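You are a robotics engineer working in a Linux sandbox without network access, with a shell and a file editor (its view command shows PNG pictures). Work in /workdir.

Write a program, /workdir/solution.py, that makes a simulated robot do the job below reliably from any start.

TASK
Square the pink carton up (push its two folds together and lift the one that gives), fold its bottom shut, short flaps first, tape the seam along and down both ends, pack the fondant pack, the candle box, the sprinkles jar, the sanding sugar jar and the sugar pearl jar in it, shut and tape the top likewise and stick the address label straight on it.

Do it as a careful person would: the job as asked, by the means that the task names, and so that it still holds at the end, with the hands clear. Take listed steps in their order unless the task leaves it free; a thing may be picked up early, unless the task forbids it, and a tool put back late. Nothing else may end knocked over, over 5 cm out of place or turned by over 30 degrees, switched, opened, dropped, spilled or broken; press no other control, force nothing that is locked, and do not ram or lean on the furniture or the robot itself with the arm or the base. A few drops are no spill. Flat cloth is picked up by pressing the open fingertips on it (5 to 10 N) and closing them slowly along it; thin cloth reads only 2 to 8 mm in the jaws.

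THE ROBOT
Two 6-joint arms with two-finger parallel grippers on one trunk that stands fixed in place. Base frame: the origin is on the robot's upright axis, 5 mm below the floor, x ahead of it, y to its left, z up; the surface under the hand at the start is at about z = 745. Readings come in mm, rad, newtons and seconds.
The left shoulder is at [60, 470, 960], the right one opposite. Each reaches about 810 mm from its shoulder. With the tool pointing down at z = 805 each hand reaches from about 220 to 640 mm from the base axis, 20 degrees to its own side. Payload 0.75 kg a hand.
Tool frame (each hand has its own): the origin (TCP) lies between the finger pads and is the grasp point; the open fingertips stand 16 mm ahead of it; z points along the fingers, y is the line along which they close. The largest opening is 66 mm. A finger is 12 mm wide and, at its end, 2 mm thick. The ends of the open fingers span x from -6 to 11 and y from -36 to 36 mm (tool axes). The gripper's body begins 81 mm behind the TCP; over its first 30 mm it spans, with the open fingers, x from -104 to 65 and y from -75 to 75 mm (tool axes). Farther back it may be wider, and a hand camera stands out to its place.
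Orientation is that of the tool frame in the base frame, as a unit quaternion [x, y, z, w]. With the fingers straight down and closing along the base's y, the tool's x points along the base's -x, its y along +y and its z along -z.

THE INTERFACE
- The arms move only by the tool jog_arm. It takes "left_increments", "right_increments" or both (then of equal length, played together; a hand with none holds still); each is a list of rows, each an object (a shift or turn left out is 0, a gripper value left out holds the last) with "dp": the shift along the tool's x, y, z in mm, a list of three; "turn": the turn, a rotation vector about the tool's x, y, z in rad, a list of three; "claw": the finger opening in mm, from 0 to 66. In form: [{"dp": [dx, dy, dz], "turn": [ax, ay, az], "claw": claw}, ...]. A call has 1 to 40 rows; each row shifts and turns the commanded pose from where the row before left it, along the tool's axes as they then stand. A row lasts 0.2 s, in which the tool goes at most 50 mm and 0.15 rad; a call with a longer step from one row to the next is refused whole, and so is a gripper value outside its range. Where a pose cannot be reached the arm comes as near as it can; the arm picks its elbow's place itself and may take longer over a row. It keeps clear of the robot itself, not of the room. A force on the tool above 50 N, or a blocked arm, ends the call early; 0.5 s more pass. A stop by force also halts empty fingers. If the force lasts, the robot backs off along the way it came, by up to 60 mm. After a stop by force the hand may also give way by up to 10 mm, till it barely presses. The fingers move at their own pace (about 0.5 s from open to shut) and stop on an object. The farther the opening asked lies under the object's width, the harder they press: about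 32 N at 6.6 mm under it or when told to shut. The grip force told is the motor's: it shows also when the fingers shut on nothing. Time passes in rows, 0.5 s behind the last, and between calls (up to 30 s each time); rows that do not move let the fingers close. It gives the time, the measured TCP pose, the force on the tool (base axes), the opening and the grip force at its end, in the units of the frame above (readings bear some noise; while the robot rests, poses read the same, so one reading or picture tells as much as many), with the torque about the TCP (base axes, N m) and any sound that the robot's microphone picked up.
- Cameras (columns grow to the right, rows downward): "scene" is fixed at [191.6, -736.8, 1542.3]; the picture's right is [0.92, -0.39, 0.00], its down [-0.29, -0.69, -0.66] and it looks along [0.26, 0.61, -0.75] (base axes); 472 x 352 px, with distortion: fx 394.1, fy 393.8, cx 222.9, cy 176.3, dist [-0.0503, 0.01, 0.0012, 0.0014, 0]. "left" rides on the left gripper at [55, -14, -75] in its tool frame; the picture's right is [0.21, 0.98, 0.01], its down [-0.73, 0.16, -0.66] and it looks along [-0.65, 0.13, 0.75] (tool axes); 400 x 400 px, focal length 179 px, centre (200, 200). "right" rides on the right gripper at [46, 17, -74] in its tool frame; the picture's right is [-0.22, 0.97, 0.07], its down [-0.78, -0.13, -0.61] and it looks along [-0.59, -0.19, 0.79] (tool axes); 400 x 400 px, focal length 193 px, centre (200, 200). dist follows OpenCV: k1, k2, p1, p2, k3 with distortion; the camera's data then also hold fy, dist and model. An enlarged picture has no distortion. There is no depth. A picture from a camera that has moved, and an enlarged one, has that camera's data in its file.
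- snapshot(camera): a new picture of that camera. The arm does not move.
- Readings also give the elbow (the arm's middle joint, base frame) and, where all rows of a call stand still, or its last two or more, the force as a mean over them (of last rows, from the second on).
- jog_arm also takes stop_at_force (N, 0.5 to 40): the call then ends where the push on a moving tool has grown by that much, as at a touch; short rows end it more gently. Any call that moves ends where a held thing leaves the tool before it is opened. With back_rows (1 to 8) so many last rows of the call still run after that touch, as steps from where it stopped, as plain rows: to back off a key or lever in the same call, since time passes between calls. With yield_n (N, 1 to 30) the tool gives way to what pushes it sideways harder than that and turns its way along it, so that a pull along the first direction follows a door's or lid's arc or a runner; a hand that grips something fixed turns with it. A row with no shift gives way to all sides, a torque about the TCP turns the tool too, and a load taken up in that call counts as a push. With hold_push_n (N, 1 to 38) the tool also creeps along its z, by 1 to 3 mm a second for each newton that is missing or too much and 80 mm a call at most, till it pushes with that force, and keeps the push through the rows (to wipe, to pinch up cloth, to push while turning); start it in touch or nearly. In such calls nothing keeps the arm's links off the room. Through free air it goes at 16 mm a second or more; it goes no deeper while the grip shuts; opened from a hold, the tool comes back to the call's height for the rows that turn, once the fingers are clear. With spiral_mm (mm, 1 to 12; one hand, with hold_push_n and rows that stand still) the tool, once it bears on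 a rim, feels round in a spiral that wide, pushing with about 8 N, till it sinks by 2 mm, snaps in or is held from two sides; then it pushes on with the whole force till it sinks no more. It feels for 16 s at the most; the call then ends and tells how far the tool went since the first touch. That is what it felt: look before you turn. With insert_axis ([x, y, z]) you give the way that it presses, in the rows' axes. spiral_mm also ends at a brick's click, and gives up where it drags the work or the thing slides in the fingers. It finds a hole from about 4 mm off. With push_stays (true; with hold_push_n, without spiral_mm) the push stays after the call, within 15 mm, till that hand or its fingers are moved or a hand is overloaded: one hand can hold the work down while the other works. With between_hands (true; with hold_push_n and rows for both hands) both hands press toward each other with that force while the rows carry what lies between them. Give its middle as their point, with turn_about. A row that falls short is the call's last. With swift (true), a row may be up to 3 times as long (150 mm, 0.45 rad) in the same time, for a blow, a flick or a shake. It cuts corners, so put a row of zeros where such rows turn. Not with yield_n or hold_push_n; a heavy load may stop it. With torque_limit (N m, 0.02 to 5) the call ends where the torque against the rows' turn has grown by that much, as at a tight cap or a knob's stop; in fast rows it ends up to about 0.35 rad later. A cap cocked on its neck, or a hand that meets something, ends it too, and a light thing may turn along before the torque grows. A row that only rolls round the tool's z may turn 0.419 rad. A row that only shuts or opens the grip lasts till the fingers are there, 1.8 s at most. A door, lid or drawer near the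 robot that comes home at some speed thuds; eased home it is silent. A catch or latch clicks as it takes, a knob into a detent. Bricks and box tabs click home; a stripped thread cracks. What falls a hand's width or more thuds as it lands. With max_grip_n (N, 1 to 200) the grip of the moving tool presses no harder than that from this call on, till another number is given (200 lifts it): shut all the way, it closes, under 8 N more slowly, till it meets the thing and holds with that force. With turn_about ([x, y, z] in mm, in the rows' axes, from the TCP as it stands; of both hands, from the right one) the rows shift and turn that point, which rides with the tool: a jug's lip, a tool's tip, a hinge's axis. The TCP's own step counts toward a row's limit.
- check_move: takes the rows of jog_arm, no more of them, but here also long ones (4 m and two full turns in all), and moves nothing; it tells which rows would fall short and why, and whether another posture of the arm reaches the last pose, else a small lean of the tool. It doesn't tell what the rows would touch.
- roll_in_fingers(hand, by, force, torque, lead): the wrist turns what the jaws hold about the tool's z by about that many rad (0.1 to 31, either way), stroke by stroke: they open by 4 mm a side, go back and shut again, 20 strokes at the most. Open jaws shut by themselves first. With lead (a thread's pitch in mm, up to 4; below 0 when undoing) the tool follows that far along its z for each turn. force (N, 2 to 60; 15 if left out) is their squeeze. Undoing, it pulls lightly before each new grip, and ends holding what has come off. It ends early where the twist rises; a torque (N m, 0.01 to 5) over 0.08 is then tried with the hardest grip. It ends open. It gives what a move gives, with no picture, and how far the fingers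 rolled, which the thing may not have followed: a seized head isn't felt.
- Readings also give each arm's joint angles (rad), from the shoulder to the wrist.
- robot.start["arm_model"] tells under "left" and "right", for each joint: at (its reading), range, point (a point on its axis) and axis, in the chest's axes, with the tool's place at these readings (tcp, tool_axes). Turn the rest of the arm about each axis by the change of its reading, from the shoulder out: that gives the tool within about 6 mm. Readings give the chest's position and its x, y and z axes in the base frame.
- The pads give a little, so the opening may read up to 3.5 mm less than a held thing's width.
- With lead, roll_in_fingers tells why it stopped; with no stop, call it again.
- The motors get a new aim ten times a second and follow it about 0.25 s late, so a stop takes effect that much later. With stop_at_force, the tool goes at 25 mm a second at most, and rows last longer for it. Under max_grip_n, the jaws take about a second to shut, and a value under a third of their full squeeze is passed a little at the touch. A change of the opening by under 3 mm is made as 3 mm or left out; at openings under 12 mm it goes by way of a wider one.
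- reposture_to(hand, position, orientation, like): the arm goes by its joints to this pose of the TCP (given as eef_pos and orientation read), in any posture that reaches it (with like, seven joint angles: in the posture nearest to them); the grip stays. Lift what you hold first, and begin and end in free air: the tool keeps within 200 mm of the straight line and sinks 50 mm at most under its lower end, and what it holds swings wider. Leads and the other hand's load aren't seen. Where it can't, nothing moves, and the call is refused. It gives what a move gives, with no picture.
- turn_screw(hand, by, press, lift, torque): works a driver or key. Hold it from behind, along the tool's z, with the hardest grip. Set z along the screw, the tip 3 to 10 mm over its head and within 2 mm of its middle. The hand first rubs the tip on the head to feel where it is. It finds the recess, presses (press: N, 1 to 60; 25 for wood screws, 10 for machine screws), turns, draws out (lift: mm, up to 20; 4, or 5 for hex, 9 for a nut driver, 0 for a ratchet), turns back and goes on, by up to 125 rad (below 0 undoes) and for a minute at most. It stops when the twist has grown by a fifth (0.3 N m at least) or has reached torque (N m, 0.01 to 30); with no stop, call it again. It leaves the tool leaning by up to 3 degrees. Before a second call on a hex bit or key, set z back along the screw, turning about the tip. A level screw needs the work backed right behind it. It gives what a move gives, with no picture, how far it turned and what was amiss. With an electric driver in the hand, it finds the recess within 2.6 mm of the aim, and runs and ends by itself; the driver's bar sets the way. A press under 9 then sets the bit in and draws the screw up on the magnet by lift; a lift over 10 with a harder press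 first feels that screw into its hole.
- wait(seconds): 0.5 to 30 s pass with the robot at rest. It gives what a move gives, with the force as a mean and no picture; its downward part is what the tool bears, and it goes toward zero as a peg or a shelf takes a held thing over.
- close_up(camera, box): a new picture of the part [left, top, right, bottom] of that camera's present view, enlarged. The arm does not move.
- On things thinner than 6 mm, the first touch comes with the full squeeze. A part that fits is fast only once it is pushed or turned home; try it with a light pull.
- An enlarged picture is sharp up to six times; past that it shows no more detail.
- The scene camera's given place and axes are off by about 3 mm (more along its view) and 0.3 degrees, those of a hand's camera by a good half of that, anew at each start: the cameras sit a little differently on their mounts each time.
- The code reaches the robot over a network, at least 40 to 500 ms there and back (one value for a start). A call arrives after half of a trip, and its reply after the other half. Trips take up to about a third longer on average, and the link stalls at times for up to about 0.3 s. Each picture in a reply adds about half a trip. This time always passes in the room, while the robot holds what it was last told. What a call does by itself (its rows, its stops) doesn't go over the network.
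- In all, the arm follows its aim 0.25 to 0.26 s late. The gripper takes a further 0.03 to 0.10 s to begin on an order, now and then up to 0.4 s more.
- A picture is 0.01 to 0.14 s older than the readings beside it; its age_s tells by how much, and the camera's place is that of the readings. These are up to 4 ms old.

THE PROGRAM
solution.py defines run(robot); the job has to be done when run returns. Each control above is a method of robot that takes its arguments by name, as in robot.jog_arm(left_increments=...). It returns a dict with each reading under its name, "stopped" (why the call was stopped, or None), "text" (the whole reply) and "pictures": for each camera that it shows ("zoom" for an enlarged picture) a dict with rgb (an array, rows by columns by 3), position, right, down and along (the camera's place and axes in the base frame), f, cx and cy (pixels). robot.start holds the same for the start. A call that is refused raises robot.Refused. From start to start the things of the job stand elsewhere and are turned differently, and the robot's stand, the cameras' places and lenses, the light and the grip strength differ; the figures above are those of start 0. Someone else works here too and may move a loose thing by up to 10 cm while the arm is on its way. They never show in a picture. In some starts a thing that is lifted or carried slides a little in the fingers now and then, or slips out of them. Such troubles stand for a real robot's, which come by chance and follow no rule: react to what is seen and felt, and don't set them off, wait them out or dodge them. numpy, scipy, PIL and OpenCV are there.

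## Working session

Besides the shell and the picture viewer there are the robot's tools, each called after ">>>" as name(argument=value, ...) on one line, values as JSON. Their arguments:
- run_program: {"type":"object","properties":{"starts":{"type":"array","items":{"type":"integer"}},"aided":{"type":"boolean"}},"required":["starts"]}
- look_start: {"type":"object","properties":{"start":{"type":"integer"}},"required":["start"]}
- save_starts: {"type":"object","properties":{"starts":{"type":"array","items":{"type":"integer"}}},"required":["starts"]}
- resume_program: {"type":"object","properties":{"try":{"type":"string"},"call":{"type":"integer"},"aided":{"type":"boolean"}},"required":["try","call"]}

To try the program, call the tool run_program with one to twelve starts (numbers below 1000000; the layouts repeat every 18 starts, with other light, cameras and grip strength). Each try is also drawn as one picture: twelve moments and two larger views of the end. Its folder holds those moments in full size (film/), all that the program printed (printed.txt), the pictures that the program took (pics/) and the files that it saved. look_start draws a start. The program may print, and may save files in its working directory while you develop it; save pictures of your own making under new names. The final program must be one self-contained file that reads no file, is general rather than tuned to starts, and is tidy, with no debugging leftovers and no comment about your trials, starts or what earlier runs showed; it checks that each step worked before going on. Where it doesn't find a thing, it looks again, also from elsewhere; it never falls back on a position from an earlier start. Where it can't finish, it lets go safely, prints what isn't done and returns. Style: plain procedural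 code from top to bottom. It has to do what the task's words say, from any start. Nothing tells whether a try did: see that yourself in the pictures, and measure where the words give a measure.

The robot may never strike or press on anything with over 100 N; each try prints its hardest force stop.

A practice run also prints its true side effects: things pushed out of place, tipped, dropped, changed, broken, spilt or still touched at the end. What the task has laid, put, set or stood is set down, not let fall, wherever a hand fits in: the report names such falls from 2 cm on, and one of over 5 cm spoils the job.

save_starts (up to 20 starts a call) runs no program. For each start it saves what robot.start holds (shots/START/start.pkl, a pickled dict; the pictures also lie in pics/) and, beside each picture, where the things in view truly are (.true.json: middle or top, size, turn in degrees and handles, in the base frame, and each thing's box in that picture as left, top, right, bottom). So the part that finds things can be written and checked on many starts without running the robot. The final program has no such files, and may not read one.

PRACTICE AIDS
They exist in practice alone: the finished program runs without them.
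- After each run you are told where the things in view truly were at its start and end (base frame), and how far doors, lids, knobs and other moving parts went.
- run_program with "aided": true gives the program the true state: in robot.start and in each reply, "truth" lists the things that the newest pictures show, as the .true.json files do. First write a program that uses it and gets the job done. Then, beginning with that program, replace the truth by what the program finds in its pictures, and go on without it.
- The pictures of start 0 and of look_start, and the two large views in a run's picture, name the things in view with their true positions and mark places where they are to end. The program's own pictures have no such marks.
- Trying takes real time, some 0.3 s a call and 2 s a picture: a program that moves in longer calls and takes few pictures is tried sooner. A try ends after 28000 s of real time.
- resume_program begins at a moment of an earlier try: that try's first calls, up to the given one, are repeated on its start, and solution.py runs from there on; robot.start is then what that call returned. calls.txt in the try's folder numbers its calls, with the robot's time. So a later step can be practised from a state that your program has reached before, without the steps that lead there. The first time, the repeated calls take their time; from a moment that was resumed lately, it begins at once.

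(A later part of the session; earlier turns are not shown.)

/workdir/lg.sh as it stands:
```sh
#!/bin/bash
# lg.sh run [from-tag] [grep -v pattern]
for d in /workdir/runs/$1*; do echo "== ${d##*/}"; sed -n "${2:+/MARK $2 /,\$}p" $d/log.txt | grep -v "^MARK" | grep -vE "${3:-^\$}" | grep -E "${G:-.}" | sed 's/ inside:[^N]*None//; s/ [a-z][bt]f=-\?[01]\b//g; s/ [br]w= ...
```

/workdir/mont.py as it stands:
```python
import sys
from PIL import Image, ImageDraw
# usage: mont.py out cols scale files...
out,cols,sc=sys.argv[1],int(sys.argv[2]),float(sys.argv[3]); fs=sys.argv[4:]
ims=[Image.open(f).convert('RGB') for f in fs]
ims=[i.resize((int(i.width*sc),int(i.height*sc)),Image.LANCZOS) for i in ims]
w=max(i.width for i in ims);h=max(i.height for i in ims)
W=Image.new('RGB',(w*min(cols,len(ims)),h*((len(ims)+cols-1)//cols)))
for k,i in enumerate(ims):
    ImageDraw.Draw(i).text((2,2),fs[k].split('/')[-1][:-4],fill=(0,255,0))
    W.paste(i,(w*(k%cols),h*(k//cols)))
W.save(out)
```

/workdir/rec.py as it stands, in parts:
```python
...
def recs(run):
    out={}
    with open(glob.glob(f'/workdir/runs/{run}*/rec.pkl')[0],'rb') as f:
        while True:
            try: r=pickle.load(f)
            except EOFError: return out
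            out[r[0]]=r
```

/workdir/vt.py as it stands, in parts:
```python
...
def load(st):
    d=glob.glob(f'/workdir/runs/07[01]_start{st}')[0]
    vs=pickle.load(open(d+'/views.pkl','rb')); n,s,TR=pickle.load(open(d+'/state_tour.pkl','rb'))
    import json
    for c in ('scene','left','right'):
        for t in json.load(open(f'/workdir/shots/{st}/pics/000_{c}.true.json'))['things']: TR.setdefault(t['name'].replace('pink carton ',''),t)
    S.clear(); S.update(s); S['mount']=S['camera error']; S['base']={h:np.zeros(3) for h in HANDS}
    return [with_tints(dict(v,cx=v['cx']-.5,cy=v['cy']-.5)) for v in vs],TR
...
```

```bash
cd /workdir && cat src/open.py src/tape.py src/flip.py src/label.py
```

```text
# ---------------------------------------------------------------- squaring the carton up

def flat_block(x, y, yaw, margin):
    return block((x, y, S["table"]), spin(UP, yaw), (370 + 2 * margin, 251 + 2 * margin, 200))


def at_left_fold(flat, s, z, pitch=50, ahead=0, down=0):
    """The left fingertips at s along the carton, counted from the middle of its lower long wall."""
    a = heading(flat[2])
    R = aim(slant(a, pitch), x=np.cross(a, UP))
    return way(vec(*flat[:2], S["table"] + z) + (s - 75) * a - TIP * R[:, 2], R, 0, ahead * a - down * UP)


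def at_right_fold(flat, s, z, pitch=81, back=0, down=0, finger=-1):
    """The right hand's leading fingertip at s along the carton; `finger` tells which fingertip bears the push."""
    a = heading(flat[2])
    R, push = aim(slant(-a, pitch), x=np.cross(a, UP)), -back * a - down * UP
    return way(vec(*flat[:2], S["table"] + z) + (s - 75) * a - R @ vec(0, -34, TIP), R, 66,
               np.r_[push, np.cross(R @ vec(0, finger * 0.034, 0.016), push)])


def fold_zones(flat):
    """The room that the hands need at the two folds."""
    Q, middle = spin(UP, flat[2]), vec(*flat[:2], S["table"])
    return [block(middle + Q @ vec(-260, 0, 50), Q, (170, 76, 100)), block(middle + Q @ vec(-290, 70, 110), Q, (100, 110, 100)),
            block(middle + Q @ vec(200, 0, 50), Q, (60, 50, 100))]


def slide_path(goal, bulge):
    change = np.r_[goal[:2] - S["flat"][:2], wrap(goal[2] - S["flat"][2])]
    return [S["flat"] + t * change + np.sin(np.pi * t) * np.r_[bulge, 0] for t in np.linspace(0, 1, 9)]


def best_slide(goals):
    """Of the places for the flat carton the one with most room, and the way to it."""
    fixed = np.vstack([footprint(S["things"][name]) for name in ("gun", "handle", "roller", "label")])
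    goods, ways = [footprint(S["things"][name]) for name in GRIP_FORCE], []
    for goal in goals:
        if reaches("left", at_left_fold(goal, -130, 120), at_left_fold(goal, -100, 0), at_left_fold(goal, -100, 0, 41)):
            for bulge in vec((0, 0), (0, -50), (-50, 0), (50, 0), (0, 50), (-40, -40), (0, -100)):
                path = slide_path(goal, bulge)
                zones = [flat_block(*place, 0) for place in path[2:]] + fold_zones(goal)
                room = min(gaps(fixed, zones).min(), gaps(np.vstack([footprint(zone) for zone in zones[:7]]), [S["things"]["leaflet"]]).min())
                merit = (4 * min(room, 15) - 10 * sum(gaps(ring, zones).min() < 5 for ring in goods) - 0.05 * np.linalg.norm(bulge)
                         - 0.3 * max(4 * abs(path[-1][2] - path[0][2]) - np.linalg.norm(np.diff(path, axis=0)[:, :2], axis=1).sum(), 0) ** 0.9
                         - np.abs(goal - (S["work"][0] + 10, -270, -85)) @ (0.2, 0.05, 0.3))
                ways.append((merit, room, path))
    log('slide', *[np.round(v) for v in max(ways, key=lambda w: w[0])[:2]], np.array(max(ways, key=lambda w: w[0])[2][::4]).round().tolist())
    return max(ways, key=lambda w: w[0])[2]


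def slide(path, press):
    """Draw the flat carton along a path, with the right hand's open fingertips pressed on it."""
    def on_carton(x, y, yaw):
        return way(vec(x, y, S["table"] + 11 + TIP) + 33 * heading(yaw), aim(-UP, x=heading(yaw)), 66, -press * UP)

    ways = [on_carton(*place) for place in path + [path[-1] + (0, 0, np.clip(path[-1][2] - path[0][2], -2, 2))]]
    travel(right=[onto("right", raised(ways[0], 110), *ways), raised(ways[0], 20)])
    move(right=[raised(ways[0], 0), ways[0]], speed=50)
    rep('press', 'right')
    move(right=ways, speed=70, turn=0.06)
    rep('slid', 'right')
    move(right=[raised(ways[-1], 0)] * 2 + [raised(ways[-1], 110)], speed=70)
    stand_back(["right"])
    S["flat"] = path[-1]


def lay_out():
    """Slide the flat carton to where both hands reach its folds, and take the goods out of the way."""
    goal = best_slide(lattice((S["work"][0] - 30, S["work"][0] + 30, 4), (-320, -160, 9), (-103, -79, 4)))[-1]
    stand = [block(S["work"] + 30 * heading(WORK_YAW), spin(UP, WORK_YAW), (440, 230, 200)), block(S["work"], np.eye(3), (290, 290, 200), True)]
    for _ in range(7):
        path, S["carton blocks"] = best_slide([goal]), [dict(flat_block(*S["flat"], 0), size=vec(370, 251, 24))]
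        clear([flat_block(*place, 3) for place in path[2:]] + fold_zones(goal) + stand)
        before = S["flat"]
        see_flat_carton()
        if np.linalg.norm(S["flat"][:2] - goal[:2]) < 14 and abs(wrap(S["flat"][2] - goal[2])) < 6:
            S["carton blocks"] = []
            return
        if np.linalg.norm(S["flat"] - before) < 15:
            slide([place + (S["flat"] - before) * (1 - k / 8) for k, place in enumerate(path)], 10)
            see_flat_carton()
    raise Failed("the flat carton could not be slid into reach")


def square_up():
    """Push the two folds together, lift the one that gives, and bend it well over so that it stays square."""
    flat = S["flat"]

    def fold(angle, push=0, pitch=81, down=0, s=0, z=0):
        c, h = 150 * heading(angle)[:2]
        line = push * unit((220 + c, h))
        return at_right_fold(flat, 110 + c + s, h + z - 1, pitch, line[0], line[1] + down, 1 if down else -1)

    def stop(pitch, push=7):
        return at_left_fold(flat, -110, 1, pitch, push, 3)

    travel(left=[onto("left", at_left_fold(flat, -130, 120)), at_left_fold(flat, -130, 20)],
           right=[onto("right", at_right_fold(flat, 290, 120)), at_right_fold(flat, 290, 16)])
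    move(left=[at_left_fold(flat, -118, 12), at_left_fold(flat, -116, 1, 50, 0, 2), at_left_fold(flat, -116, 1, 50, 2, 2)], speed=30)
    for s in (280, 274, 268):
        travel(right=at_right_fold(flat, s, 9.5), speed=30)
        log('at', s, (pose('right')[0] + pose('right')[1] @ vec(0, -34, TIP))[2] - S['table'])
    move(right=at_right_fold(flat, 254, 9.5, 81, 2), speed=30)
    log('at', (pose('right')[0] + pose('right')[1] @ vec(0, -34, TIP))[2] - S['table']); mark('at')
    for push, tilt in ((5, 1.5), (6, 4), (8, 7), (10, 10), (12, 13), (15, 16), (18, 19)):
        c, h = heading(tilt)[:2]
        move(left=[at_left_fold(flat, -116, 1, 50, min(push, 9), 3)] * 2, right=[at_right_fold(flat, 370 * c - 115, 370 * h + 3, 81, push * c, push * h)] * 2, speed=40)
        p, R = pose("right")
        span = np.linalg.norm(p + R @ vec(0, -34, TIP) - vec(*flat[:2], S["table"] + 3) + 190 * heading(flat[2]))
        if span < 361:
            break
    log('push', push, round(span)); peek(vec(*flat[:2], 780), 240)
    move(left=[stop(pitch) for pitch in (48, 47, 45, 42, 41)], right=[fold(angle, 6) for angle in (max(40, 2.5 * tilt), 55, 70, 85, 100)], speed=50)
    rep('100'); peek(vec(*flat[:2], 800), 240)
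    move(right=fold(100, 3, 90, 18, 0, -3), speed=60)
    move(left=[at_left_fold(flat, -112, 3, 41), at_left_fold(flat, -122, 25, 42), at_left_fold(flat, -145, 100, 42), at_left_fold(flat, -230, 190, 45)], speed=80)
    move(right=[fold(angle, 0, 90, 14, angle - 100, -3) for angle in (110, 120, 133, 133)], speed=40)
    rep('135'); peek(vec(*flat[:2], 800), 240)
    S["robot"].wait(seconds=2)
    move(right=[fold(angle, 0, 90, 0, 33) for angle in (133, 120, 105, 90)] + [fold(90, 0, 90, 0, 55, 50)], speed=50)
    stand_back()
    return see_lying_carton(np.r_[vec(*flat[:2]) - 40 * heading(flat[2])[:2], flat[2]])


def see_lying_carton(place):
    S["lying"], found = match_carton(lying_faces, np.r_[place[:3], 90], (12, 12, 5, 10))
    return found and abs(S["lying"][3] - 90) < 12


def stand_on_end():
    """Take the squared carton by the upper one of its near flaps and tip it up onto its far ones."""
    x, y, yaw, corner = S["lying"]
    a, b = heading(yaw), heading(yaw + 90)
    edge, grip = vec(x, y, S["table"] + 3) + 125.5 * b, 151.5 * UP + (150 * heading(corner)[0] - 20) * a - 242.5 * b
    draw = (S["work"] - (15, 65, 0) - edge - 76 * b) * (1, 1, 0)
    ways = [way(edge + spin(a, -t) @ grip + draw * t / 90 + 0.08 * min(t, 70, 4 * (90 - t)) * UP, spin(a, -max(t, 28)) @ aim(b, x=a)) for t in range(0, 91, 10)]
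    before = way(ways[0]["p"] - 50 * ways[0]["R"][:, 2], ways[0]["R"], 50)
    travel(right=[onto("right", raised(before, 60), before, *ways), before])
    move(right=[ways[0], way(claw=0), way()], speed=60)
    rep('pinch', 'right')
    move(right=ways + [way()], speed=80)
    rep('tipped', 'right'); peek(S["work"] + 90 * UP, 260)
    move(right=[way(claw=40), way(), raised(ways[-1], 70)], speed=80)
    stand_back(["right"])
    S.update(height=175.5, standing=np.r_[(edge + 76 * b + draw)[:2], yaw], folds=np.zeros(4))


# ---------------------------------------------------------------- the tape gun

GUN_TILT = spin(vec(0, 1, 0), 20)
ROLLER = vec(-183, -33.5, -8) @ GUN_TILT           # in the tool frame
GUN_AXES = GUN_TILT.T @ np.diag([-1.0, 1, -1])
GUN_POINTS = ROLLER + np.vstack([lattice((-154, -46, 3), (6, 114, 3), (-28, 28, 2)), lattice((0, 14, 2), (-14, 14, 2), (-28, 28, 2))]) @ GUN_AXES.T


def gun_ways(swing, lift=0):
    """Way points that roll the gun, which lies on its side, up onto its roller; it is shifted and turned by `swing`."""
    handle, u = vec(*S["seen"]["gun"][:2], S["table"] + 29), heading(S["seen"]["gun"][2])
    v, ways = np.cross(UP, u), []
    R, p, foot = aim(-UP, x=-u) @ GUN_TILT, handle + 45 * u - 6 * UP, handle + 232 * u - 40 * v - 29 * UP
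    for t in np.linspace(0, 1, 5):
        Q = spin(UP, swing[2] * t) @ spin(v, 20 * t) @ spin(u, 70 * t)
        ways.append(way(vec(*p[:2] + swing[:2] * t, S["table"] + (Q @ (p - foot))[2] + lift * t), Q @ R))
    return ways


def best_swing():
    """The least shift and turn with which the arm gets the gun up, clear of the other things."""
    swings, others = [], [S["things"]["leaflet"], PLATFORM, block(S["work"], spin(UP, WORK_YAW), (230, 170, 360))]
    for swing in lattice((-100, 100, 5), (-50, 150, 5), (-90, 30, 9)):
        ways = gun_ways(swing)
        rollers = np.array([w["p"] + w["R"] @ ROLLER for w in ways])
        if on_table(rollers).min() > min(on_table(rollers)[0] - 5, 25) and reaches("right", raised(ways[0], 100), *ways, raised(ways[-1], 170)):
            room = min(gaps(np.vstack([hand_points(w["p"], w["R"], 20), w["p"] + GUN_POINTS @ w["R"].T]), others).min() for w in ways)
            swings.append((5 * min(room, 35) - np.linalg.norm(rollers[-1] - rollers[0]) - 0.3 * abs(swing[2]), swing))
    if not swings:
        raise Failed("the tape gun is out of reach")
    log('swing', *max(swings, key=lambda s: s[0]))
    return max(swings, key=lambda s: s[0])[1]


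def take_gun():
    for _ in range(5):
        before, S["swing"] = S["seen"]["gun"], best_swing()
        ways = gun_ways(S["swing"])
        travel(right=onto("right", dict(raised(ways[0], 100), claw=60), *ways))
        look_for("gun", "right")
        if np.abs(S["seen"]["gun"] - before).max() < 12:
            ways = gun_ways(S["swing"])
            travel(right=dict(raised(ways[0], 50), claw=45))
            move(right=[ways[0], way(claw=0), way()], speed=80, max_grip_n=200)
            rep('gun', 'right')
            if 12 < opening("right") < 28:
                move(right=ways[1:] + [raised(ways[-1], 170)], speed=100)
            if 12 < opening("right") < 28:
                return
            let_go("right", 50)
    raise Failed("the tape gun could not be taken")


def return_gun():
    ways = gun_ways(S["swing"], 12)[::-1]
    travel(right=onto("right", raised(ways[0], 170), *ways))
    move(right=ways + [way(claw=45), way(), raised(ways[-1], 120)], speed=100)


def roll_tape(box):
    C, a, m = box

    def gun(s, z, lean, ahead=0, up=0):
        R, push = spin(m, -lean) @ np.column_stack([-UP, a, -m]) @ GUN_AXES.T, ahead * a + up * UP
        return way(C + s * a + z * UP - R @ ROLLER, R, push=np.r_[push, np.cross(R @ ROLLER / 1000, push)])

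    far = [gun(150, -62, -15), gun(125, -62, -15, -3), gun(125, -62, -15, -3), gun(125, -12, -15, -2), gun(133, 0, -15), gun(130, 28, -8), gun(95, 26, 0),
           gun(85, 14, 0, -1, -6), gun(75, 14, 0, -1, -8)]
    near = [gun(-95, 14, 10, -1, -8), gun(-112, 15, 20, -1, -2), gun(-138, 14, 35, -1), gun(-142, 0, 52, -1), gun(-135, -18, 57, 0, -1),
            gun(-125, -24, 56, 2, -1), gun(-125, -32, 54, 2, -2), gun(-125, -46, 50, 2, -2)]
    cut = [gun(-126, -48, 42, 2, -2), gun(-130, -48, 30, 2, -2), gun(-180, -20, 30), gun(-190, 60, 0)]
    travel(right=[onto("right", raised(far[0], 30 * UP - 130 * m), *far, *near, *cut), far[0]])
    rp = lambda P=C: (rep(), peek(P, 240), 'blue tape gun' in TR and gunrep(C, a, m))
    rp(C + 100 * a + 50 * UP); mark('pre')
    move(right=far[1:], speed=40); rp(C + 50 * a + 50 * UP)
    R = aim(slant(heading(-90), 52), x=a)
    anchor = on_flap(box, "left", 90, 18, R, -30, 1, 16)
    travel(left=[way(aimed("left")[0] + 40 * UP - 20 * a), way(aimed("left")[0] + 50 * UP - 40 * a + 80 * m), onto("left", raised(anchor, 40 * UP + 20 * m), anchor)])
    move(left=[raised(anchor, 10), anchor], speed=60); rp(); mark('anchor')
    log(move(right=near, speed=50)); rp(C - 100 * a)
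    log(move(right=cut, speed=50)); rp(C - 100 * a)
    travel(left=raised(anchor, 70 * UP + 100 * m), right=raised(cut[-1], 50 * a - 150 * m)); mark('cut')


def turn_over():
    """Clamp the carton between the fingertips of both hands, lift it, turn it end over end and set it down."""
    C, a, m = see_carton()

    def clamp(hand, turned, height, tilt, gap=0, press=10):
        inward = -SIDE[hand] * m
        if hand == "left":
            R = spin(m, turned - 20) @ aim(slant(inward, 45 * tilt), x=-a) @ spin(UP, turned / 15)
        else:
            R = spin(m, turned - 36) @ aim(inward, x=UP) @ spin(vec(0, 1, 0), -13 * tilt)
        middle = (C + (S["work"] - C) * turned / 180) * (1, 1, 0) + (S["table"] + height) * UP
        return way(middle - (78 + gap) * inward - TIP * R[:, 2], R, 0 if hand == "left" else 66, press * inward)

    steps = [(0, 106, 1, 40, 0), (0, 106, 1, 0, 0), (0, 106, 1)] + [(turned, 200, 0) for turned in range(0, 181, 30)] + [(180, 110, -1), (180, 66, -1)]
    ways = {hand: [clamp(hand, *step) for step in steps] for hand in HANDS}
    travel(**{hand: [onto(hand, clamp(hand, 0, 190, 1, 70, 0), *ways[hand]), ways[hand][0]] for hand in HANDS})
    for i, j in ((1, 4), (4, 10), (10, 12)):
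        log(move(**{hand: ways[hand][i:j] for hand in HANDS}, speed=80, turn=0.1)); rep(); peek(C, 280)
    move(**{hand: [clamp(hand, 180, 70, -1, 0, 0), clamp(hand, 180, 90, -1, 40, 0), raised(clamp(hand, 165, 90, -1, 50, 0), 120)] for hand in HANDS})
    stand_back()
    S.update(height=103, standing=np.r_[S["work"][:2], bearing(a)], folds=np.zeros(4))


# ---------------------------------------------------------------- the label

def take_label():
    """Pinch the label's free end and draw it off the feeder. Gives how far it is turned in the fingers."""
    def ways_at(skew, pitch):
        x, y, yaw = S["seen"]["label"][:3]
        e, R = heading(yaw), aim(slant(heading(yaw - skew), pitch), x=heading(yaw - skew + 90))
        p = vec(x, y, S["table"] + 74.5) - 42 * e - TIP * R[:, 2]
        return [way(p - back * e + up * UP, R, claw) for back, up, claw in
                ((40, 70, 60), (40, 0, 30), (0, 0, 30), (0, 0, 0), (0, 0, 0), (30, 5, 0), (100, 35, 0), (100, 140, 0))]

    def merit(angles):
        ways = ways_at(*angles)
        room = min(gaps(hand_points(w["p"], w["R"], 30), carton_blocks(S["box"], {}) + [PLATFORM]).min() for w in ways)
        return 1000 * reaches("left", *ways) + 5 * min(room, 12) - abs(angles[0]) - 2 * angles[1]

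    for _ in range(5):
        before, (skew, pitch) = S["seen"]["label"], max(lattice((0, 40, 5), (20, 30, 3)), key=merit)
        log('label', skew, pitch)
        travel(left=onto("left", *ways_at(skew, pitch)))
        look_for("label", "left")
        if np.abs(S["seen"]["label"] - before).max() < 12:
            ways = ways_at(skew, pitch)
            travel(left=ways[1])
            move(left=ways[2:], speed=45, max_grip_n=200)
            rep('label', 'left'); peek(aimed('left')[0], 200)
            return skew
    raise Failed("the label could not be taken")


def stick_label():
    C, a, m = S["box"] = see_carton()
    skew = take_label()
    R = spin(UP, -skew) @ aim(slant(a, 25), x=m)
    for aside in (0, 10, 20, 30):
        middle = C + aside * m + 3 * UP
        lay = [way(middle + s * a + h * UP - TIP * R[:, 2], R) for s, h in ((-22, 85), (-22, 63), (-26, 48), (-37, 23), (-42, 6))]
        if reaches("left", *lay):
            break
    log('label', skew, aside)

    def dab(s, R, claw, press):
        point = way(middle + s * a - TIP * R[:, 2], R, claw, -press * UP)
        return [raised(point, 16), raised(point, 0), point, point, raised(point, 0), raised(point, 16)]

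    travel(left=[onto("left", *lay), lay[1]])
    move(left=lay[2:], speed=40); peek(C, 150)
    tack = dab(35, aim(0.3 * m - UP, x=m), 0, 8)
    travel(right=[onto("right", raised(tack[0], 50), *tack), tack[0]])
    move(right=tack[1:4], speed=40)
    move(left=[way(claw=10), way(), raised(lay[-1], 7 * UP - 34 * a)], speed=40); peek(C, 150)
    move(right=tack[4:] + [raised(tack[-1], 20)], left=[way(), way(), raised(lay[-1], 90 * UP - 34 * a + 150 * m)])
    dabs = [point for s in (45, 22, 0, -22, -45) for point in dab(s, aim(-UP, x=-a), 44, 10)]
    travel(right=onto("right", raised(dabs[0], 10), *dabs))
    move(right=dabs + [raised(dabs[-1], 80)], speed=50)
    stand_back(); peek(C, 150)
```

```bash
cd /workdir && ./lg.sh 085_start0 survey seen | head -50; ./lg.sh 085_start3 laid seen;  ./lg.sh 085_start6 laid seen | tail -32
```

```text
== 085_start0
slide 40.0 29.0 [[471.0, -252.0, -100.0], [428.0, -266.0, -90.0], [385.0, -280.0, -79.0]]
slide 40.0 29.0 [[471.0, -252.0, -100.0], [428.0, -266.0, -90.0], [385.0, -280.0, -79.0]]
[44] grip candle box | l p[328 7 767] e[0 1 -1] F[1 -2 2] w41.5
shift candle box left 34 [420 146.7 768.9]
[47] put | l p[417 145 769] e[-2 -2 0] F[0 0 2] w41.5
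[58] grip white jar | l p[487 -35 812] e[-1 -2 -1] F[-11 15 1] w42.2
shift white jar left 35 [346.7 293.3 813.5]
[61] put | l p[347 293 814] e[1 0 0] F[1 -1 3] w42.2
[68] carton [470 -252 -100] err [-1.1 0.1 -0.1] 2 in 0.89 out 0.00 [55 69 52]
[70] press | r p[462 -283 773] e[-1 1 -1] F[2 2 16] w65.3
[71] slid | r p[394 -310 773] e[2 2 -1] F[0 0 3] w66.0
[76] carton [395 -277 -81] err [-1 0.5 -0 ] 2 in 0.91 out 0.00 [63 64 45]
slide 50.0 29.0 [[395.0, -277.0, -81.0], [390.0, -279.0, -80.0], [385.0, -280.0, -79.0]]
[79] carton [395 -277 -81] err [-1 0.5 0 ] 2 in 0.90 out 0.00 [54 64 45]
at 280 7.239359442436125
at 274 9.52393952779255
at 268 10.600375936225532
at 10.378419995620447
push 5 357
[88] TRUE lw=2 carton:[388 -199 747] y-81 t0
[89] 100 | l p[352 -91 758] e[-13 -9 -1] F[3 -6 1] w0.0 | r p[384 -243 914] e[-7 12 -1] F[-7 -5 0] w66.0
[90] TRUE lw=2 carton:[389 -210 747] y-80 t0
[93] 135 | l p[346 35 948] e[0 0 0] F[7 -8 -3] w0.0 | r p[380 -216 856] e[-4 -7 -13] F[-7 -6 1] w66.0
[94] TRUE lw=2 carton:[389 -210 747] y-80 t0
[100] carton [393 -284 -60 88] err [7.5 -69.4 20.6] 2 in 0.62 out 0.37 [1 4 1]
[100] carton [409 -359 -80 104] err [24.1 -144.9 -0.1] 2 in 0.69 out 0.15 [3 26 34]
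END square Failed('not square') [('s_open', 1678)]
[101] TRUE lw=2 carton:[389 -210 747] y-80 t0
survey=37 laid=79 at=85 
== 085_start3
at 280 8.290705387651428
at 274 9.9082087122041
at 268 9.68318313569057
at 10.19299639441897
push 12 355
[114] TRUE lw=35 carton:[390 -190 737] y-77 t0
[115] 100 | l p[362 -74 746] e[-2 1 -2] F[1 3 3] w0.0 | r p[405 -251 909] e[3 -5 5] F[-7 -14 10] w66.0
[116] TRUE lw=99 carton:[391 -195 739] y-77 t1
[119] 135 | l p[334 44 935] e[-3 4 -3] F[5 -7 -2] w0.0 | r p[389 -193 865] e[-3 8 7] F[-7 -3 22] w66.0
[120] TRUE lw=135 carton:[394 -221 737] y-77 t0
[126] carton [394 -224 -76 88] err [0 -1.6 1.1] 87 in 0.88 out 0.01 [80 49 27]
[128] restate right [16 7 -7 0 11 10] [7 2 -7 -5 8 6]
[129] pinch | r p[280 -229 898] e[3 9 7] F[-4 -3 7] w11.0
[130] tipped | r p[474 -200 987] e[5 -2 5] F[-4 -4 1] w2.4
[131] TRUE lw=80 carton:[328 -236 862] y-76 t90
[137] carton [405 -230 -76 81 0 1 1 -0] err [0.4 0.3 0 ] 80 in 0.88 out 0.01 [63 74 78]
[137] TRUE lw=80 carton:[328 -236 862] y-76 t90
[144] carton [431 -154 -17 81 1 1 -1 -3] err [0.3 0.1 -0.3] 80 in 0.85 out 0.01 [76 41 55]
[144] TRUE lw=80 carton:[397 -223 862] y-16 t90
[151] carton [413 -169 -14 81 2 2 -2 3] err [-2 1 0.8] 80 in 0.84 out 0.02 [76 39 48]
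[151] TRUE lw=80 carton:[382 -239 862] y-15 t90
[155] carton [414 -169 -15 81 2 1 -1 -3] err [-0.7 0.8 -0.1] 80 in 0.85 out 0.02 [76 41 47]
[155] TRUE lw=80 carton:[382 -239 862] y-15 t90
 tips l[-109 15 49] F[6 -6 0] r[70 -13 -8] F[2 1 7]
[159] TRUE rbf=101 lw=90 carton:[392 -248 862] y-16 t90
 tips l[-91 28 58] F[3 2 3] r[116 25 -2] F[-20 -10 24]
[162] TRUE lbf=-6 rbf=91 lw=88 carton:[419 -234 866] y-12 t90
 tips l[-91 28 58] F[4 2 2] r[109 22 -2] F[-3 6 23]
[164] TRUE lbf=-6 rbf=91 lw=89 carton:[418 -235 867] y-13 t90
 [166] stopped (left hand): the force on the tool passed its limit at 50 N (the readings are from after the stop); the commanded pose is now the measured one
[166] restate left [23 -86 0 14 35 18] [29 -83 -3 10 34 31]
[168] restate left [42 -93 22 18 22 -31] [1 -38 6 -5 -1 1]
 tips l[-83 36 58] F[-9 12 0] r[96 29 1] F[-0 -0 0]
[170] TRUE bbf=-2 rbf=91 lw=90 carton:[423 -223 868] y-18 t90
 tips l[-61 26 39] F[-11 13 2] r[99 27 1] F[1 -0 1]
[172] TRUE lbf=-6 rbf=96 lw=90 carton:[440 -228 879] y-18 t90
 tips l[-65 23 -38] F[1 -2 3] r[99 26 1] F[0 -0 1]
[174] TRUE lbf=-8 rbf=89 lw=90 carton:[454 -235 862] y-16 t90
[177] restate right [-57 56 -28 -70 -9 28] [-6 1 -17 -2 3 5]
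[178] | l p[350 -94 881] e[0 10 -33] F[0 -2 3] w66.0 | r p[354 -188 947] e[1 5 -2] F[-6 -4 0] w0.0
[179] TRUE lbf=-8 btf=2 lw=88 carton:[447 -211 862] y-23 t90
[180] | l p[278 -81 943] e[0 3 0] F[1 -13 -4] w66.0 | r p[352 -189 913] e[-2 -3 -15] F[-6 -4 0] w0.0
[181] TRUE lbf=-8 rbf=53 lw=88 carton:[447 -211 862] y-23 t90
[183] hold | l p[456 -143 979] e[0 0 0] F[-5 24 36] w66.0 | r p[353 -188 912] e[0 0 0] F[-5 -5 0] w0.0
[184] TRUE bbf=-2 lbf=31 rbf=53 ftf=19 lw=88 carton:[492 -250 859] y-23 t89
[190] carton [459 -154 -7 90 90 90 90 90] err [-65.1 27.9 16 ] 88 in 0.83 out 0.61 [0 4 0]
[190] TRUE bbf=-2 lbf=31 rbf=53 ftf=19 lw=88 carton:[492 -250 859] y-23 t89
[190] carton [532 -177 35 92 90 90 90 89] err [8.6 4.9 57.9] 88 in 0.92 out 0.57 [0 4 21]
[190] TRUE bbf=-2 lbf=31 rbf=53 ftf=19 lw=88 carton:[492 -250 859] y-23 t89
END btape Failed('the carton does not stand as it should') [('<lambda>', 1679), ('taping', 1675), ('see_carton', 876)]
[191] TRUE bbf=-2 lbf=31 rbf=53 ftf=19 lw=88 carton:[492 -250 859] y-23 t89
survey=37 laid=101 at=107 square=126 stood=133 set=151 far=164 fork=174 right=179 out=181 bhold=186 bshut=186 
[94] TRUE lw=88 carton:[406 -240 865] y-16 t90
[98] carton [423 -165 -16 89 -2 -1 -2 -2] err [-0.4 1.5 -0.5] 88 in 0.85 out 0.01 [83 87 92]
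[98] TRUE lw=88 carton:[406 -240 865] y-16 t90
 tips l[-111 12 53] F[16 -15 3] r[59 -4 -10] F[1 2 6]
[102] TRUE rbf=100 lw=88 carton:[404 -241 865] y-14 t90
 tips l[-89 28 57] F[19 -9 3] r[122 25 -2] F[-18 -12 22]
[105] TRUE lbf=-6 rbf=91 lw=89 carton:[441 -230 867] y-11 t90
 tips l[-89 28 56] F[17 -9 1] r[120 22 -2] F[0 7 23]
[107] TRUE lbf=-5 rbf=91 lw=89 carton:[440 -231 866] y-12 t90
[109] restate left [22 -56 -2 15 32 11] [24 -53 -5 14 30 12]
 tips l[-77 39 54] F[-8 13 0] r[112 5 -26] F[1 1 6]
[112] TRUE lbf=-5 rbf=125 lw=88 carton:[440 -239 865] y-20 t90
 tips l[-57 30 35] F[-10 13 1] r[113 4 -27] F[1 -0 6]
[114] TRUE lbf=-4 rbf=117 lw=87 carton:[454 -243 865] y-22 t90
 tips l[-65 21 -42] F[1 -1 3] r[112 4 -28] F[1 1 4]
[116] TRUE lbf=-6 rbf=115 lw=87 carton:[458 -246 865] y-22 t90
[119] | l p[361 -90 881] e[1 9 -36] F[1 -2 3] w65.9 | r p[356 -183 947] e[-6 5 -5] F[-5 -4 0] w0.0
[120] TRUE lbf=-6 lw=88 carton:[480 -242 865] y-26 t90
[121] | l p[288 -77 943] e[0 1 -2] F[2 -13 -4] w65.9 | r p[354 -185 911] e[-9 -5 -19] F[-5 -5 0] w0.0
[122] TRUE lbf=-6 rbf=76 lw=88 carton:[481 -240 865] y-26 t90
[124] restate left [-2 2 37 4 0 17] [-1 11 20 10 13 15]
 [125] stopped in row 12 (left hand): the force on the tool passed its limit at 50 N (the readings are from after the stop) (hand on the other arm); the commanded pose is now the m
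[125] hold | l p[432 -154 999] e[0 0 0] F[-3 6 0] w65.9 | r p[358 -188 911] e[0 0 0] F[-1 -1 -1] w0.0
[126] TRUE bbf=6 lbf=-8 rbf=76 ftf=2 lw=91 carton:[497 -282 865] y-25 t90
[129] restate right [15 6 -20 -19 -2 11] [8 3 -15 -4 -1 9]
[133] carton [477 -178 -32 91 90 90 90 90] err [-45.7 32.1 -7 ] 91 in 0.84 out 0.62 [0 8 15]
[133] TRUE bbf=6 lbf=-8 rbf=76 lw=91 carton:[497 -281 865] y-25 t90
[133] carton [507 -165 64 88 90 90 90 92] err [-16.6 44.9 89.7] 91 in 0.88 out 0.56 [0 31 22]
[133] TRUE bbf=6 lbf=-8 rbf=76 lw=91 carton:[497 -281 865] y-25 t90
END btape Failed('the carton does not stand as it should') [('<lambda>', 1679), ('taping', 1675), ('see_carton', 876)]
[134] TRUE bbf=6 lbf=-8 rbf=76 lw=91 carton:[497 -281 865] y-25 t90
survey=37 laid=51 at=57 square=76 stood=82 set=94 far=107 fork=116 right=120 out=122 bhold=129 bshut=129 
```

```bash
cd /workdir && R=runs/085_start6; python3 mont.py tmp/a.png 3 1 $R/p0102.png $R/p0105.png $R/p0107.png runs/085_start3/p0159.png runs/085_start3/p0162.png runs/085_start0/p0088.png; ./lg.sh 084 | head -12
```

```text
== 084_start6
[94] carton [420 -165 -17 89 -2 -1 4 2] err [0.4 0.3 -1.5] 87 in 0.73 out 0.02 [73 44 89]
[94] TRUE lw=87 carton:[402 -239 865] y-15 t90
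 tips l[-111 15 53] F[-10 9 -0] r[65 -8 -15] F[0 0 6]
[98] TRUE rbf=109 lw=87 carton:[402 -238 865] y-14 t90
 tips l[-111 15 53] F[-6 5 1] r[112 1 -39] F[-11 -11 2]
[101] TRUE bbf=-2 rbf=158 lw=86 carton:[402 -238 865] y-14 t90
 tips l[-111 15 53] F[-6 5 0] r[111 0 -43] F[10 13 1]
[103] TRUE bbf=-2 rbf=147 lw=86 carton:[402 -238 865] y-14 t90
[105] restate left [-3 -52 4 8 4 -5] [-2 -47 -2 8 3 -5]
 [106] stopped in row 8 (right hand): the held thing left the tool; the commanded pose is now the measured one
 tips l[-87 31 60] F[-12 12 1] r[122 -9 -39] F[5 2 -5]
```

View /workdir/tmp/a.png

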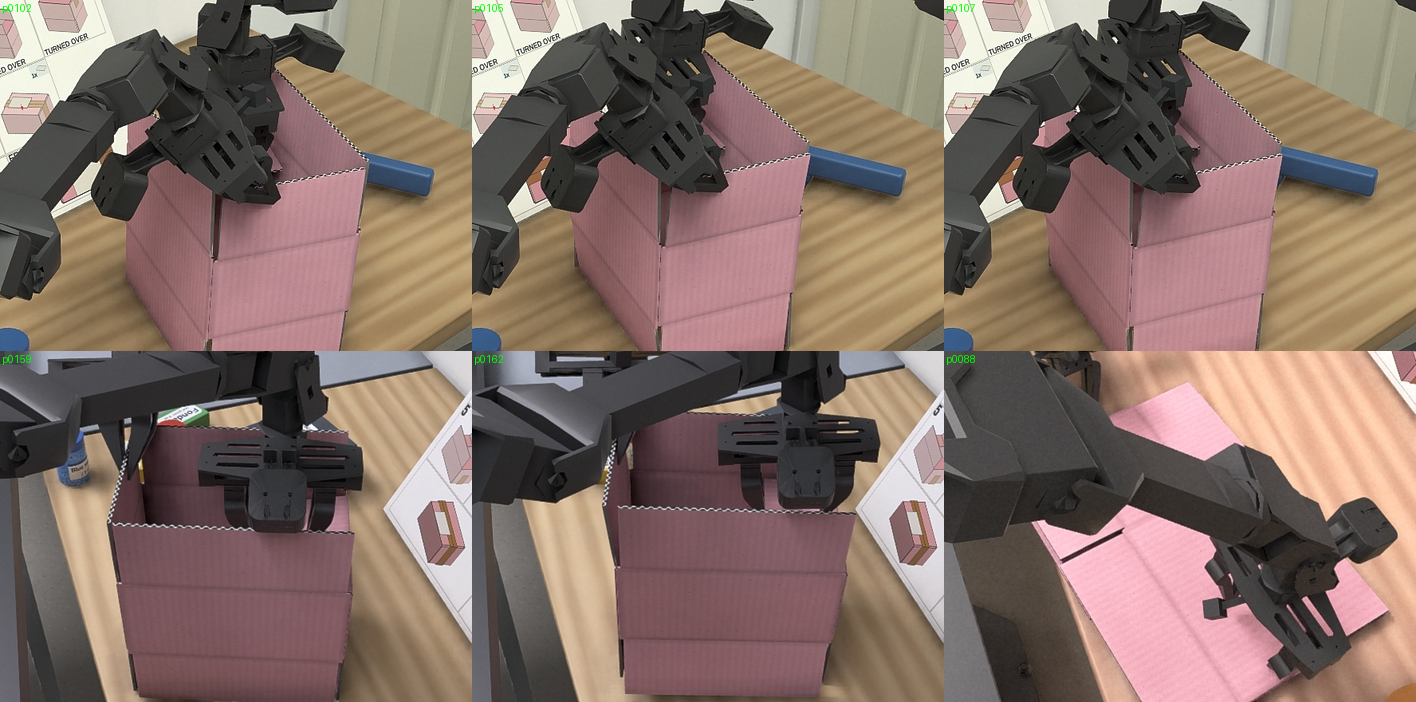

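```bash
cd /workdir && cat rec.py | head -30; cat > tmp/rr.py <<'E'
import pickle,sys,numpy as np
np.set_printoptions(precision=1,suppress=True,linewidth=200)
f=open(f'/workdir/runs/{sys.argv[1]}/rec.pkl','rb'); a,b=int(sys.argv[2]),int(sys.argv[3]); hs=sys.argv[4].split(',')
while True:
    try: r=pickle.load(f)
    except EOFError: break
    if a<=r[0]<=b and 'left_eef_pos' in r[3]:
        d=r[3]
        print(r[0],r[1][:4],d['time'],*[f"{h[0]} {np.array(d[h+'_eef_pos'])} F{np.array(d[h+'_wrist_force'])} q{(1000*np.array(d[h+'_joint angles'])).astype(int)} w{d[h+'_gripper_width']}" for h in hs])
E
python3 tmp/rr.py 085_start3 156 169 left; python3 tmp/rr.py 085_start0 80 89 left,right | sed 's/q\[[^]]*\]//g'
```

```text
import pickle,glob,numpy as np
np.set_printoptions(precision=2,suppress=True,linewidth=200)
def recs(run):
    out={}
    with open(glob.glob(f'/workdir/runs/{run}*/rec.pkl')[0],'rb') as f:
        while True:
            try: r=pickle.load(f)
            except EOFError: return out
            out[r[0]]=r
156 jog_ 265.7 l [ 308.8 -113.9  984.2] F[ 4.7 -7.2  3.2] q[1016  696    0  930  585 1056 2220] w49.9
157 jog_ 268.0 l [ 317.5 -115.7  979.6] F[ 10.2 -15.8   4.5] q[1006  716    0  916  583 1044 2215] w2.4
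158 jog_ 270.8 l [ 315.8 -114.9  979.8] F[ 4.  -7.   0.3] q[1008  709    0  927  585 1040 2213] w2.4
160 jog_ 274.1 l [ 329.5 -108.4  983.5] F[-2.2  7.6 -2.4] q[ 988  703    0  923  576 1044 2215] w2.4
161 jog_ 277.7 l [ 335.6 -107.1  989.3] F[3.4 0.7 2.7] q[ 979  700    0  913  574 1044 2215] w2.5
163 jog_ 279.3 l [ 335.5 -107.1  989.3] F[4.7 0.4 2. ] q[ 979  700    0  913  576 1045 2215] w2.4
165 jog_ 281.2 l [346.8 -75.7 994.3] F[ 28.3 -37.5  -8.7] q[ 929  639    0  990  579 1094 2180] w4.2
166 repo 282.3 l [349.1 -73.5 994.6] F[-1.8  2.3 -1.2] q[ 923  635    0  995  581 1094 2169] w3.5
167 jog_ 287.1 l [294.3 -54.9 933. ] F[-0.3 -1.3  3.4] q[ 1445   628     0  1443 -1281  1056  1983] w66.0
168 repo 288.1 l [273.  -55.2 955.5] F[  1.3 -12.3  -3.9] q[ 1485   574     0  1459 -1255  1080  1950] w66.0
169 jog_ 290.3 l [336.7 -70.5 968.9] F[-5.3 14.2  0.5] q[ 1361   628     0  1316 -1244   990  1805] w66.0
80 jog_ 150.5 l [356.7 -59.5 765.8] F[-6.2  7.2  4.3]  w0.0 r [ 426.8 -459.1  779.7] F[1.2 0.8 3.8]  w66.0
81 jog_ 152.5 l [366.9 -75.9 754.3] F[-6.6 13.5  6.2]  w0.0 r [ 427.  -459.1  778.7] F[2.4 0.7 4.3]  w66.0
82 jog_ 153.7 l [363.2 -79.4 754.5] F[-2.5  4.1  4.3]  w0.0 r [ 425.7 -449.3  776.6] F[ 8.9 -1.1 -6. ]  w66.0
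83 jog_ 154.7 l [363.2 -79.4 754.5] F[-2.4  4.8  4.8]  w0.0 r [ 425.2 -444.7  778.8] F[ 4.6 -0.3 -6.1]  w66.0
84 jog_ 155.9 l [363.2 -79.4 754.5] F[-2.5  4.5  5.1]  w0.0 r [ 426.8 -439.5  780.1] F[ 8.8 -0.8 -5.3]  w66.0
85 jog_ 157.3 l [363.2 -79.4 754.5] F[-2.5  3.6  4.9]  w0.0 r [ 421.4 -418.2  780. ] F[ 3.  -1.  -5.2]  w66.0
86 jog_ 158.5 l [363.1 -79.2 754.1] F[-5.4 11.9  7.1]  w0.0 r [ 419.5 -412.2  782.7] F[ 6.8  0.2 -5.5]  w66.0
89 jog_ 165.2 l [351.6 -90.3 753.9] F[ 3.4 -6.4  1.7]  w0.0 r [ 387.  -233.1  916.9] F[-7.8 -5.6  0.7]  w66.0
```

```bash
cd /workdir && python3 tmp/rr.py 085_start6 99 110 left;  python3 tmp/rr.py 084_start6 95 106 left; python3 tmp/rr.py 085_start3 160 167 right; python3 - <<'E'
from rec import *
r=recs('085_start3')
for k in (163,165,166): print(r[k][3]['text'][-420:].replace('\n',' | '))
E
cat dry.py | head -120
```

```text
99 jog_ 177.0 l [ 317.7 -111.   968.1] F[ 13.  -19.8   1.4] q[1016  745    0  866  508 1108 2206] w50.0
100 jog_ 179.6 l [ 325.2 -115.1  975.5] F[ 11.6 -19.4   3.6] q[1008  773    0  794  504 1138 2220] w2.5
101 jog_ 182.5 l [ 323.1 -115.6  975.3] F[ 10.9 -18.8   3. ] q[1010  770    0  805  513 1133 2217] w2.4
103 jog_ 186.1 l [ 342.2 -108.7  975.4] F[ 15.5 -17.8   2.1] q[ 983  768    0  806  503 1119 2211] w2.7
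104 jog_ 189.6 l [ 347.9 -106.5  978.8] F[ 16. -14.   3.] q[ 974  763    0  806  501 1115 2211] w2.8
106 jog_ 190.8 l [ 347.6 -106.3  978.4] F[ 14.2 -13.3   1.3] q[ 974  763    0  806  501 1117 2211] w2.8
108 jog_ 193.4 l [ 356.6  -74.2 1010.2] F[ 21.  -26.1  -2. ] q[ 927  670    0  862  503 1189 2187] w2.9
109 repo 194.3 l [ 356.9  -73.  1010.4] F[ 22.2 -27.7  -3.6] q[ 925  668    0  866  503 1190 2187] w2.9
110 jog_ 199.4 l [282.2 -65.5 985.9] F[ 0.2 -3.   4.3] q[ 1473   546     0  1449 -1346  1051  1927] w65.9
95 jog_ 171.5 l [ 316.  -109.5  970.5] F[ 12.3 -19.    0.9] q[1016  738    0  871  515 1115 2199] w50.0
96 jog_ 174.0 l [ 322.1 -112.4  974.6] F[ 12.3 -18.9   1.8] q[1008  766    0  806  504 1147 2213] w2.4
97 jog_ 176.9 l [ 322.3 -111.4  975. ] F[-7.2 12.1 -0.5] q[1006  764    0  808  511 1152 2203] w2.5
99 jog_ 180.4 l [ 322.6 -111.1  975.5] F[-4.   8.   0.1] q[1006  764    0  806  510 1154 2204] w2.5
100 jog_ 183.9 l [ 322.3 -111.2  975.4] F[-4.   6.9  1.1] q[1006  764    0  806  510 1154 2204] w2.4
102 jog_ 185.6 l [ 322.3 -111.2  975.5] F[-4.4  6.3  0.2] q[1006  764    0  806  510 1154 2204] w2.4
104 jog_ 187.6 l [ 337.5  -78.8 1013.4] F[ 13.6 -21.1   0.7] q[ 951  670    0  848  513 1229 2192] w2.4
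105 repo 188.5 l [ 337.3  -77.5 1013.6] F[ 13.9 -20.2   0.4] q[ 951  667    0  855  513 1230 2190] w2.4
106 jog_ 191.4 l [328.2 -45.5 969.5] F[ 1.3 -4.1  1.2] q[1143  586    0 1056 -166 1166 2021] w65.9
160 jog_ 274.1 r [ 495.7 -185.4  927.9] F[-4.3  2.5 10.3] q[ 571  660    0 1022   23 1503 2358] w61.2
161 jog_ 277.7 r [ 502.2 -172.2  924.2] F[-21.9  -4.3  24.3] q[ 585  668    0 1018   23 1443 2351] w54.9
163 jog_ 279.3 r [ 498.1 -174.   924.6] F[-1.7  6.3 23. ] q[ 586  644    0 1061   19 1417 2354] w48.5
165 jog_ 281.2 r [ 495.9 -167.8  925.8] F[-9.2  3.2 20. ] q[ 593  641    0 1061   35 1410 2379] w35.8
166 repo 282.3 r [ 492.6 -163.5  927.1] F[-4.3 -1.   0.7] q[ 602  639    0 1063   37 1410 2381] w31.5
167 jog_ 287.1 r [ 491.2 -160.6  927.2] F[0.3 2.5 2.2] q[ 609  639    0 1063   37 1408 2381] w30.0
33, 0.01, -0.008] | right_wrist_force: [-1.7, 6.3, 23.0] | right_moment: [-0.18, -0.8, 0.24] | right_gripper_width: 48.5 | right_grip_force: 33.2 | right_joint angles: [0.586, 0.644, 0.0, 1.061, 0.019, 1.417, 2.354] | right_elbow: [249.0, -344.0, 1163.9] | right joints allow a turn about the tool's z of: [0.698, -5.411] | chest position: [-0.5, 0.1, 959.9] | chest axes: [[1.0, 0.0, 0.0006], [0.0, 1.0, -0.0001], [-0.0006, 0.0001, 1.0]]
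8, 0.625, 0.015, -0.016] | right_wrist_force: [-9.2, 3.2, 20.0] | right_moment: [-0.09, -0.42, -0.4] | right_gripper_width: 35.8 | right_grip_force: 19.3 | right_joint angles: [0.593, 0.641, 0.0, 1.061, 0.035, 1.41, 2.379] | right_elbow: [247.9, -343.0, 1165.1] | left joints allow a turn about the tool's z of: [5.236, -0.873] | chest position: [-0.1, -0.0, 959.9] | chest axes: [[1.0, 0.0, 0.0002], [0.0, 1.0, 0.0], [-0.0002, 0.0, 1.0]]
 | right_grip_force: 5.7 | right_joint angles: [0.602, 0.639, 0.0, 1.063, 0.037, 1.41, 2.381] | right_elbow: [247.2, -341.8, 1165.0] | chest position: [-0.1, 0.2, 960.1] | chest axes: [[1.0, 0.0, 0.0001], [0.0, 1.0, 0.0], [-0.0001, 0.0, 1.0]] | stops so far: 1, the hardest at 50 N | stopped (left hand): the force on the tool passed its limit at 50 N (the readings are from after the stop); the commanded pose is now the measured one
"""dry.py layouts : play all steps on an ideal robot with stubbed vision, watching clearances"""
import sys,os,pickle,shutil,traceback,warnings
d=f'/tmp/dry{os.getpid()}'; os.makedirs(d); os.chdir(d)
exec(open('/workdir/solution.py').read())
V=os.environ.get('V')
log=(lambda *a:print('   ',*a) if a[0] in('slide','shift','label','swing') else 0) if V else (lambda *a:0)
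restate=tips=rep=peek=mark=tell=gauge=look_for=lambda *a,**k:0
class Fake:
    n=0
    def wait(s,**k): return S['reading']
def match_carton(shape,first,spread,cameras=0): return np.array(first,float),1
_slide=slide
_sb=stand_back
def stand_back(hands=HANDS):
    if sys._getframe(1).f_code.co_name=='set_carton': S['standing'][:3]=*S['work'][:2],WORK_YAW
    _sb(hands)
def survey(): pass
def hand_blocks(p,R,w): return [block(p+R@c,R,s) for c,s in (((0,0,-96),(50,150,30)),((0,0,-150),(70,70,100)),((-85,0,-118),(52,42,44)),((52,0,-85),(26,60,30)),((0,0,-60),(44,w+40,40)),((0,0,-15),(20,w+14,55)))]
def play(plan,options):
    st=[f.name for f in traceback.extract_stack()]; where=S['step']+':'+next(n for n in st[::-1] if n not in('play','move','travel','let_go','stand_back'))+('/back' if 'stand_back' in st else '')
    fr=sys._getframe(); name=None
    while fr:
        if fr.f_code.co_name in('pick','put'): name=fr.f_locals['name']
        fr=fr.f_back
    r=S['reading']=dict(S['reading']); passed={h:[S['command'][h]]+[ordered(h,*s[:2]) for s,_ in rows] for h,rows in plan.items()}
    for i in range(len(next(iter(plan.values())))):
        r['time']+=.2
        for h,rows in plan.items():
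            q=rows[i][0][0]-S['offset'][h]; p,R=arm_points(h,q)[2:]
            r[h+'_eef_pos']=p-S['base'][h]; r[h+'_orientation']=Rotation.from_matrix(R).as_quat(); r[h+'_joint angles']=np.insert(q,2,0); Q[h]=arm_points(h,rows[i][0][0])
            if rows[i][1] is not None: r[h+'_gripper_width']=rows[i][1] or (S['things'][name]['size'][1] if name else 20*('gun' in where))
            if abs(q[4])<.12: hit(where,h[0]+' q5',-1)
        P={h:hand_points(*Q[h][2:],opening(h)) for h in HANDS}
        for h in plan:
            pts=np.vstack([P[h],np.linspace(Q[h][0],Q[h][1],6)-35*UP])
            if h=='right' and opening(h)==20 and 'tape' in where: pts=np.vstack([pts,Q[h][2]+(ROLLER+GUN@GUN_AXES.T)@Q[h][3].T])
            for k,b in S['things'].items():
                if k==name or (k in('gun','handle','roller') and 'tape' in where) or (k=='label' and 'take_label' in where): continue
                hit(where,h[0]+' '+k,gaps(pts,[b]).min()-3)
            hit(where,h[0]+' table',P[h][42:,2].min()-S['table']-3)
            hit(where,h[0]+' platform',gaps(P[h],[block((0,0,783),np.eye(3),(356,1200,100))]).min()-10)
            if 'standing' in S and ('stand_back' in st or 'travel' in st):
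                x,y,w=S['standing'][:3]; hit(where,h[0]+' carton',gaps(pts,carton_blocks((vec(x,y,S['table']+S['height']),heading(w),heading(w+90)),{} if 'shut' in where else dict(zip(FLAPS,S['standing'][4:])))).min()+4)
        hit(where,'hands',gaps(P['left'],hand_blocks(*Q['right'][2:],opening('right'))).min()-5)
    r['time']+=1
    return None,passed
GUN=np.array([vec(132,27,z)+54*heading(t) for t in range(0,360,20) for z in(-28,28)]+[vec(-60,0,0),vec(232,-33.5,0)])-(232,-33.5,0)
def hit(w,k,g):
    if g<0 and V and V in w+k: print(w,k,round(g),*[(Q[h][2]-S['work']).round() for h in HANDS])
    if g<0 and not(w=='pack:put' and 'carton' in k): H.setdefault(w,{})[k]=min(H.get(w,{}).get(k,0),round(g))
for st in map(int,sys.argv[1:]):
    S.clear(); S.update(pickle.load(open(f'/workdir/tmp/sv{st}.pkl','rb')),robot=Fake()); H={}; Q={h:arm_points(h,joints(h)) for h in HANDS}
    if 'work_place' in globals(): S['work']=work_place()
    try: steps(None,os.environ.get('L'))
    except Exception as e: print(st,'EXC',repr(e)[:90],[(f.name,f.lineno) for f in traceback.extract_tb(e.__traceback__)][2:6])
    for w in H:
        for k,g in H[w].items(): print('HIT',w,k,'|',st,g)
shutil.rmtree(d)
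```

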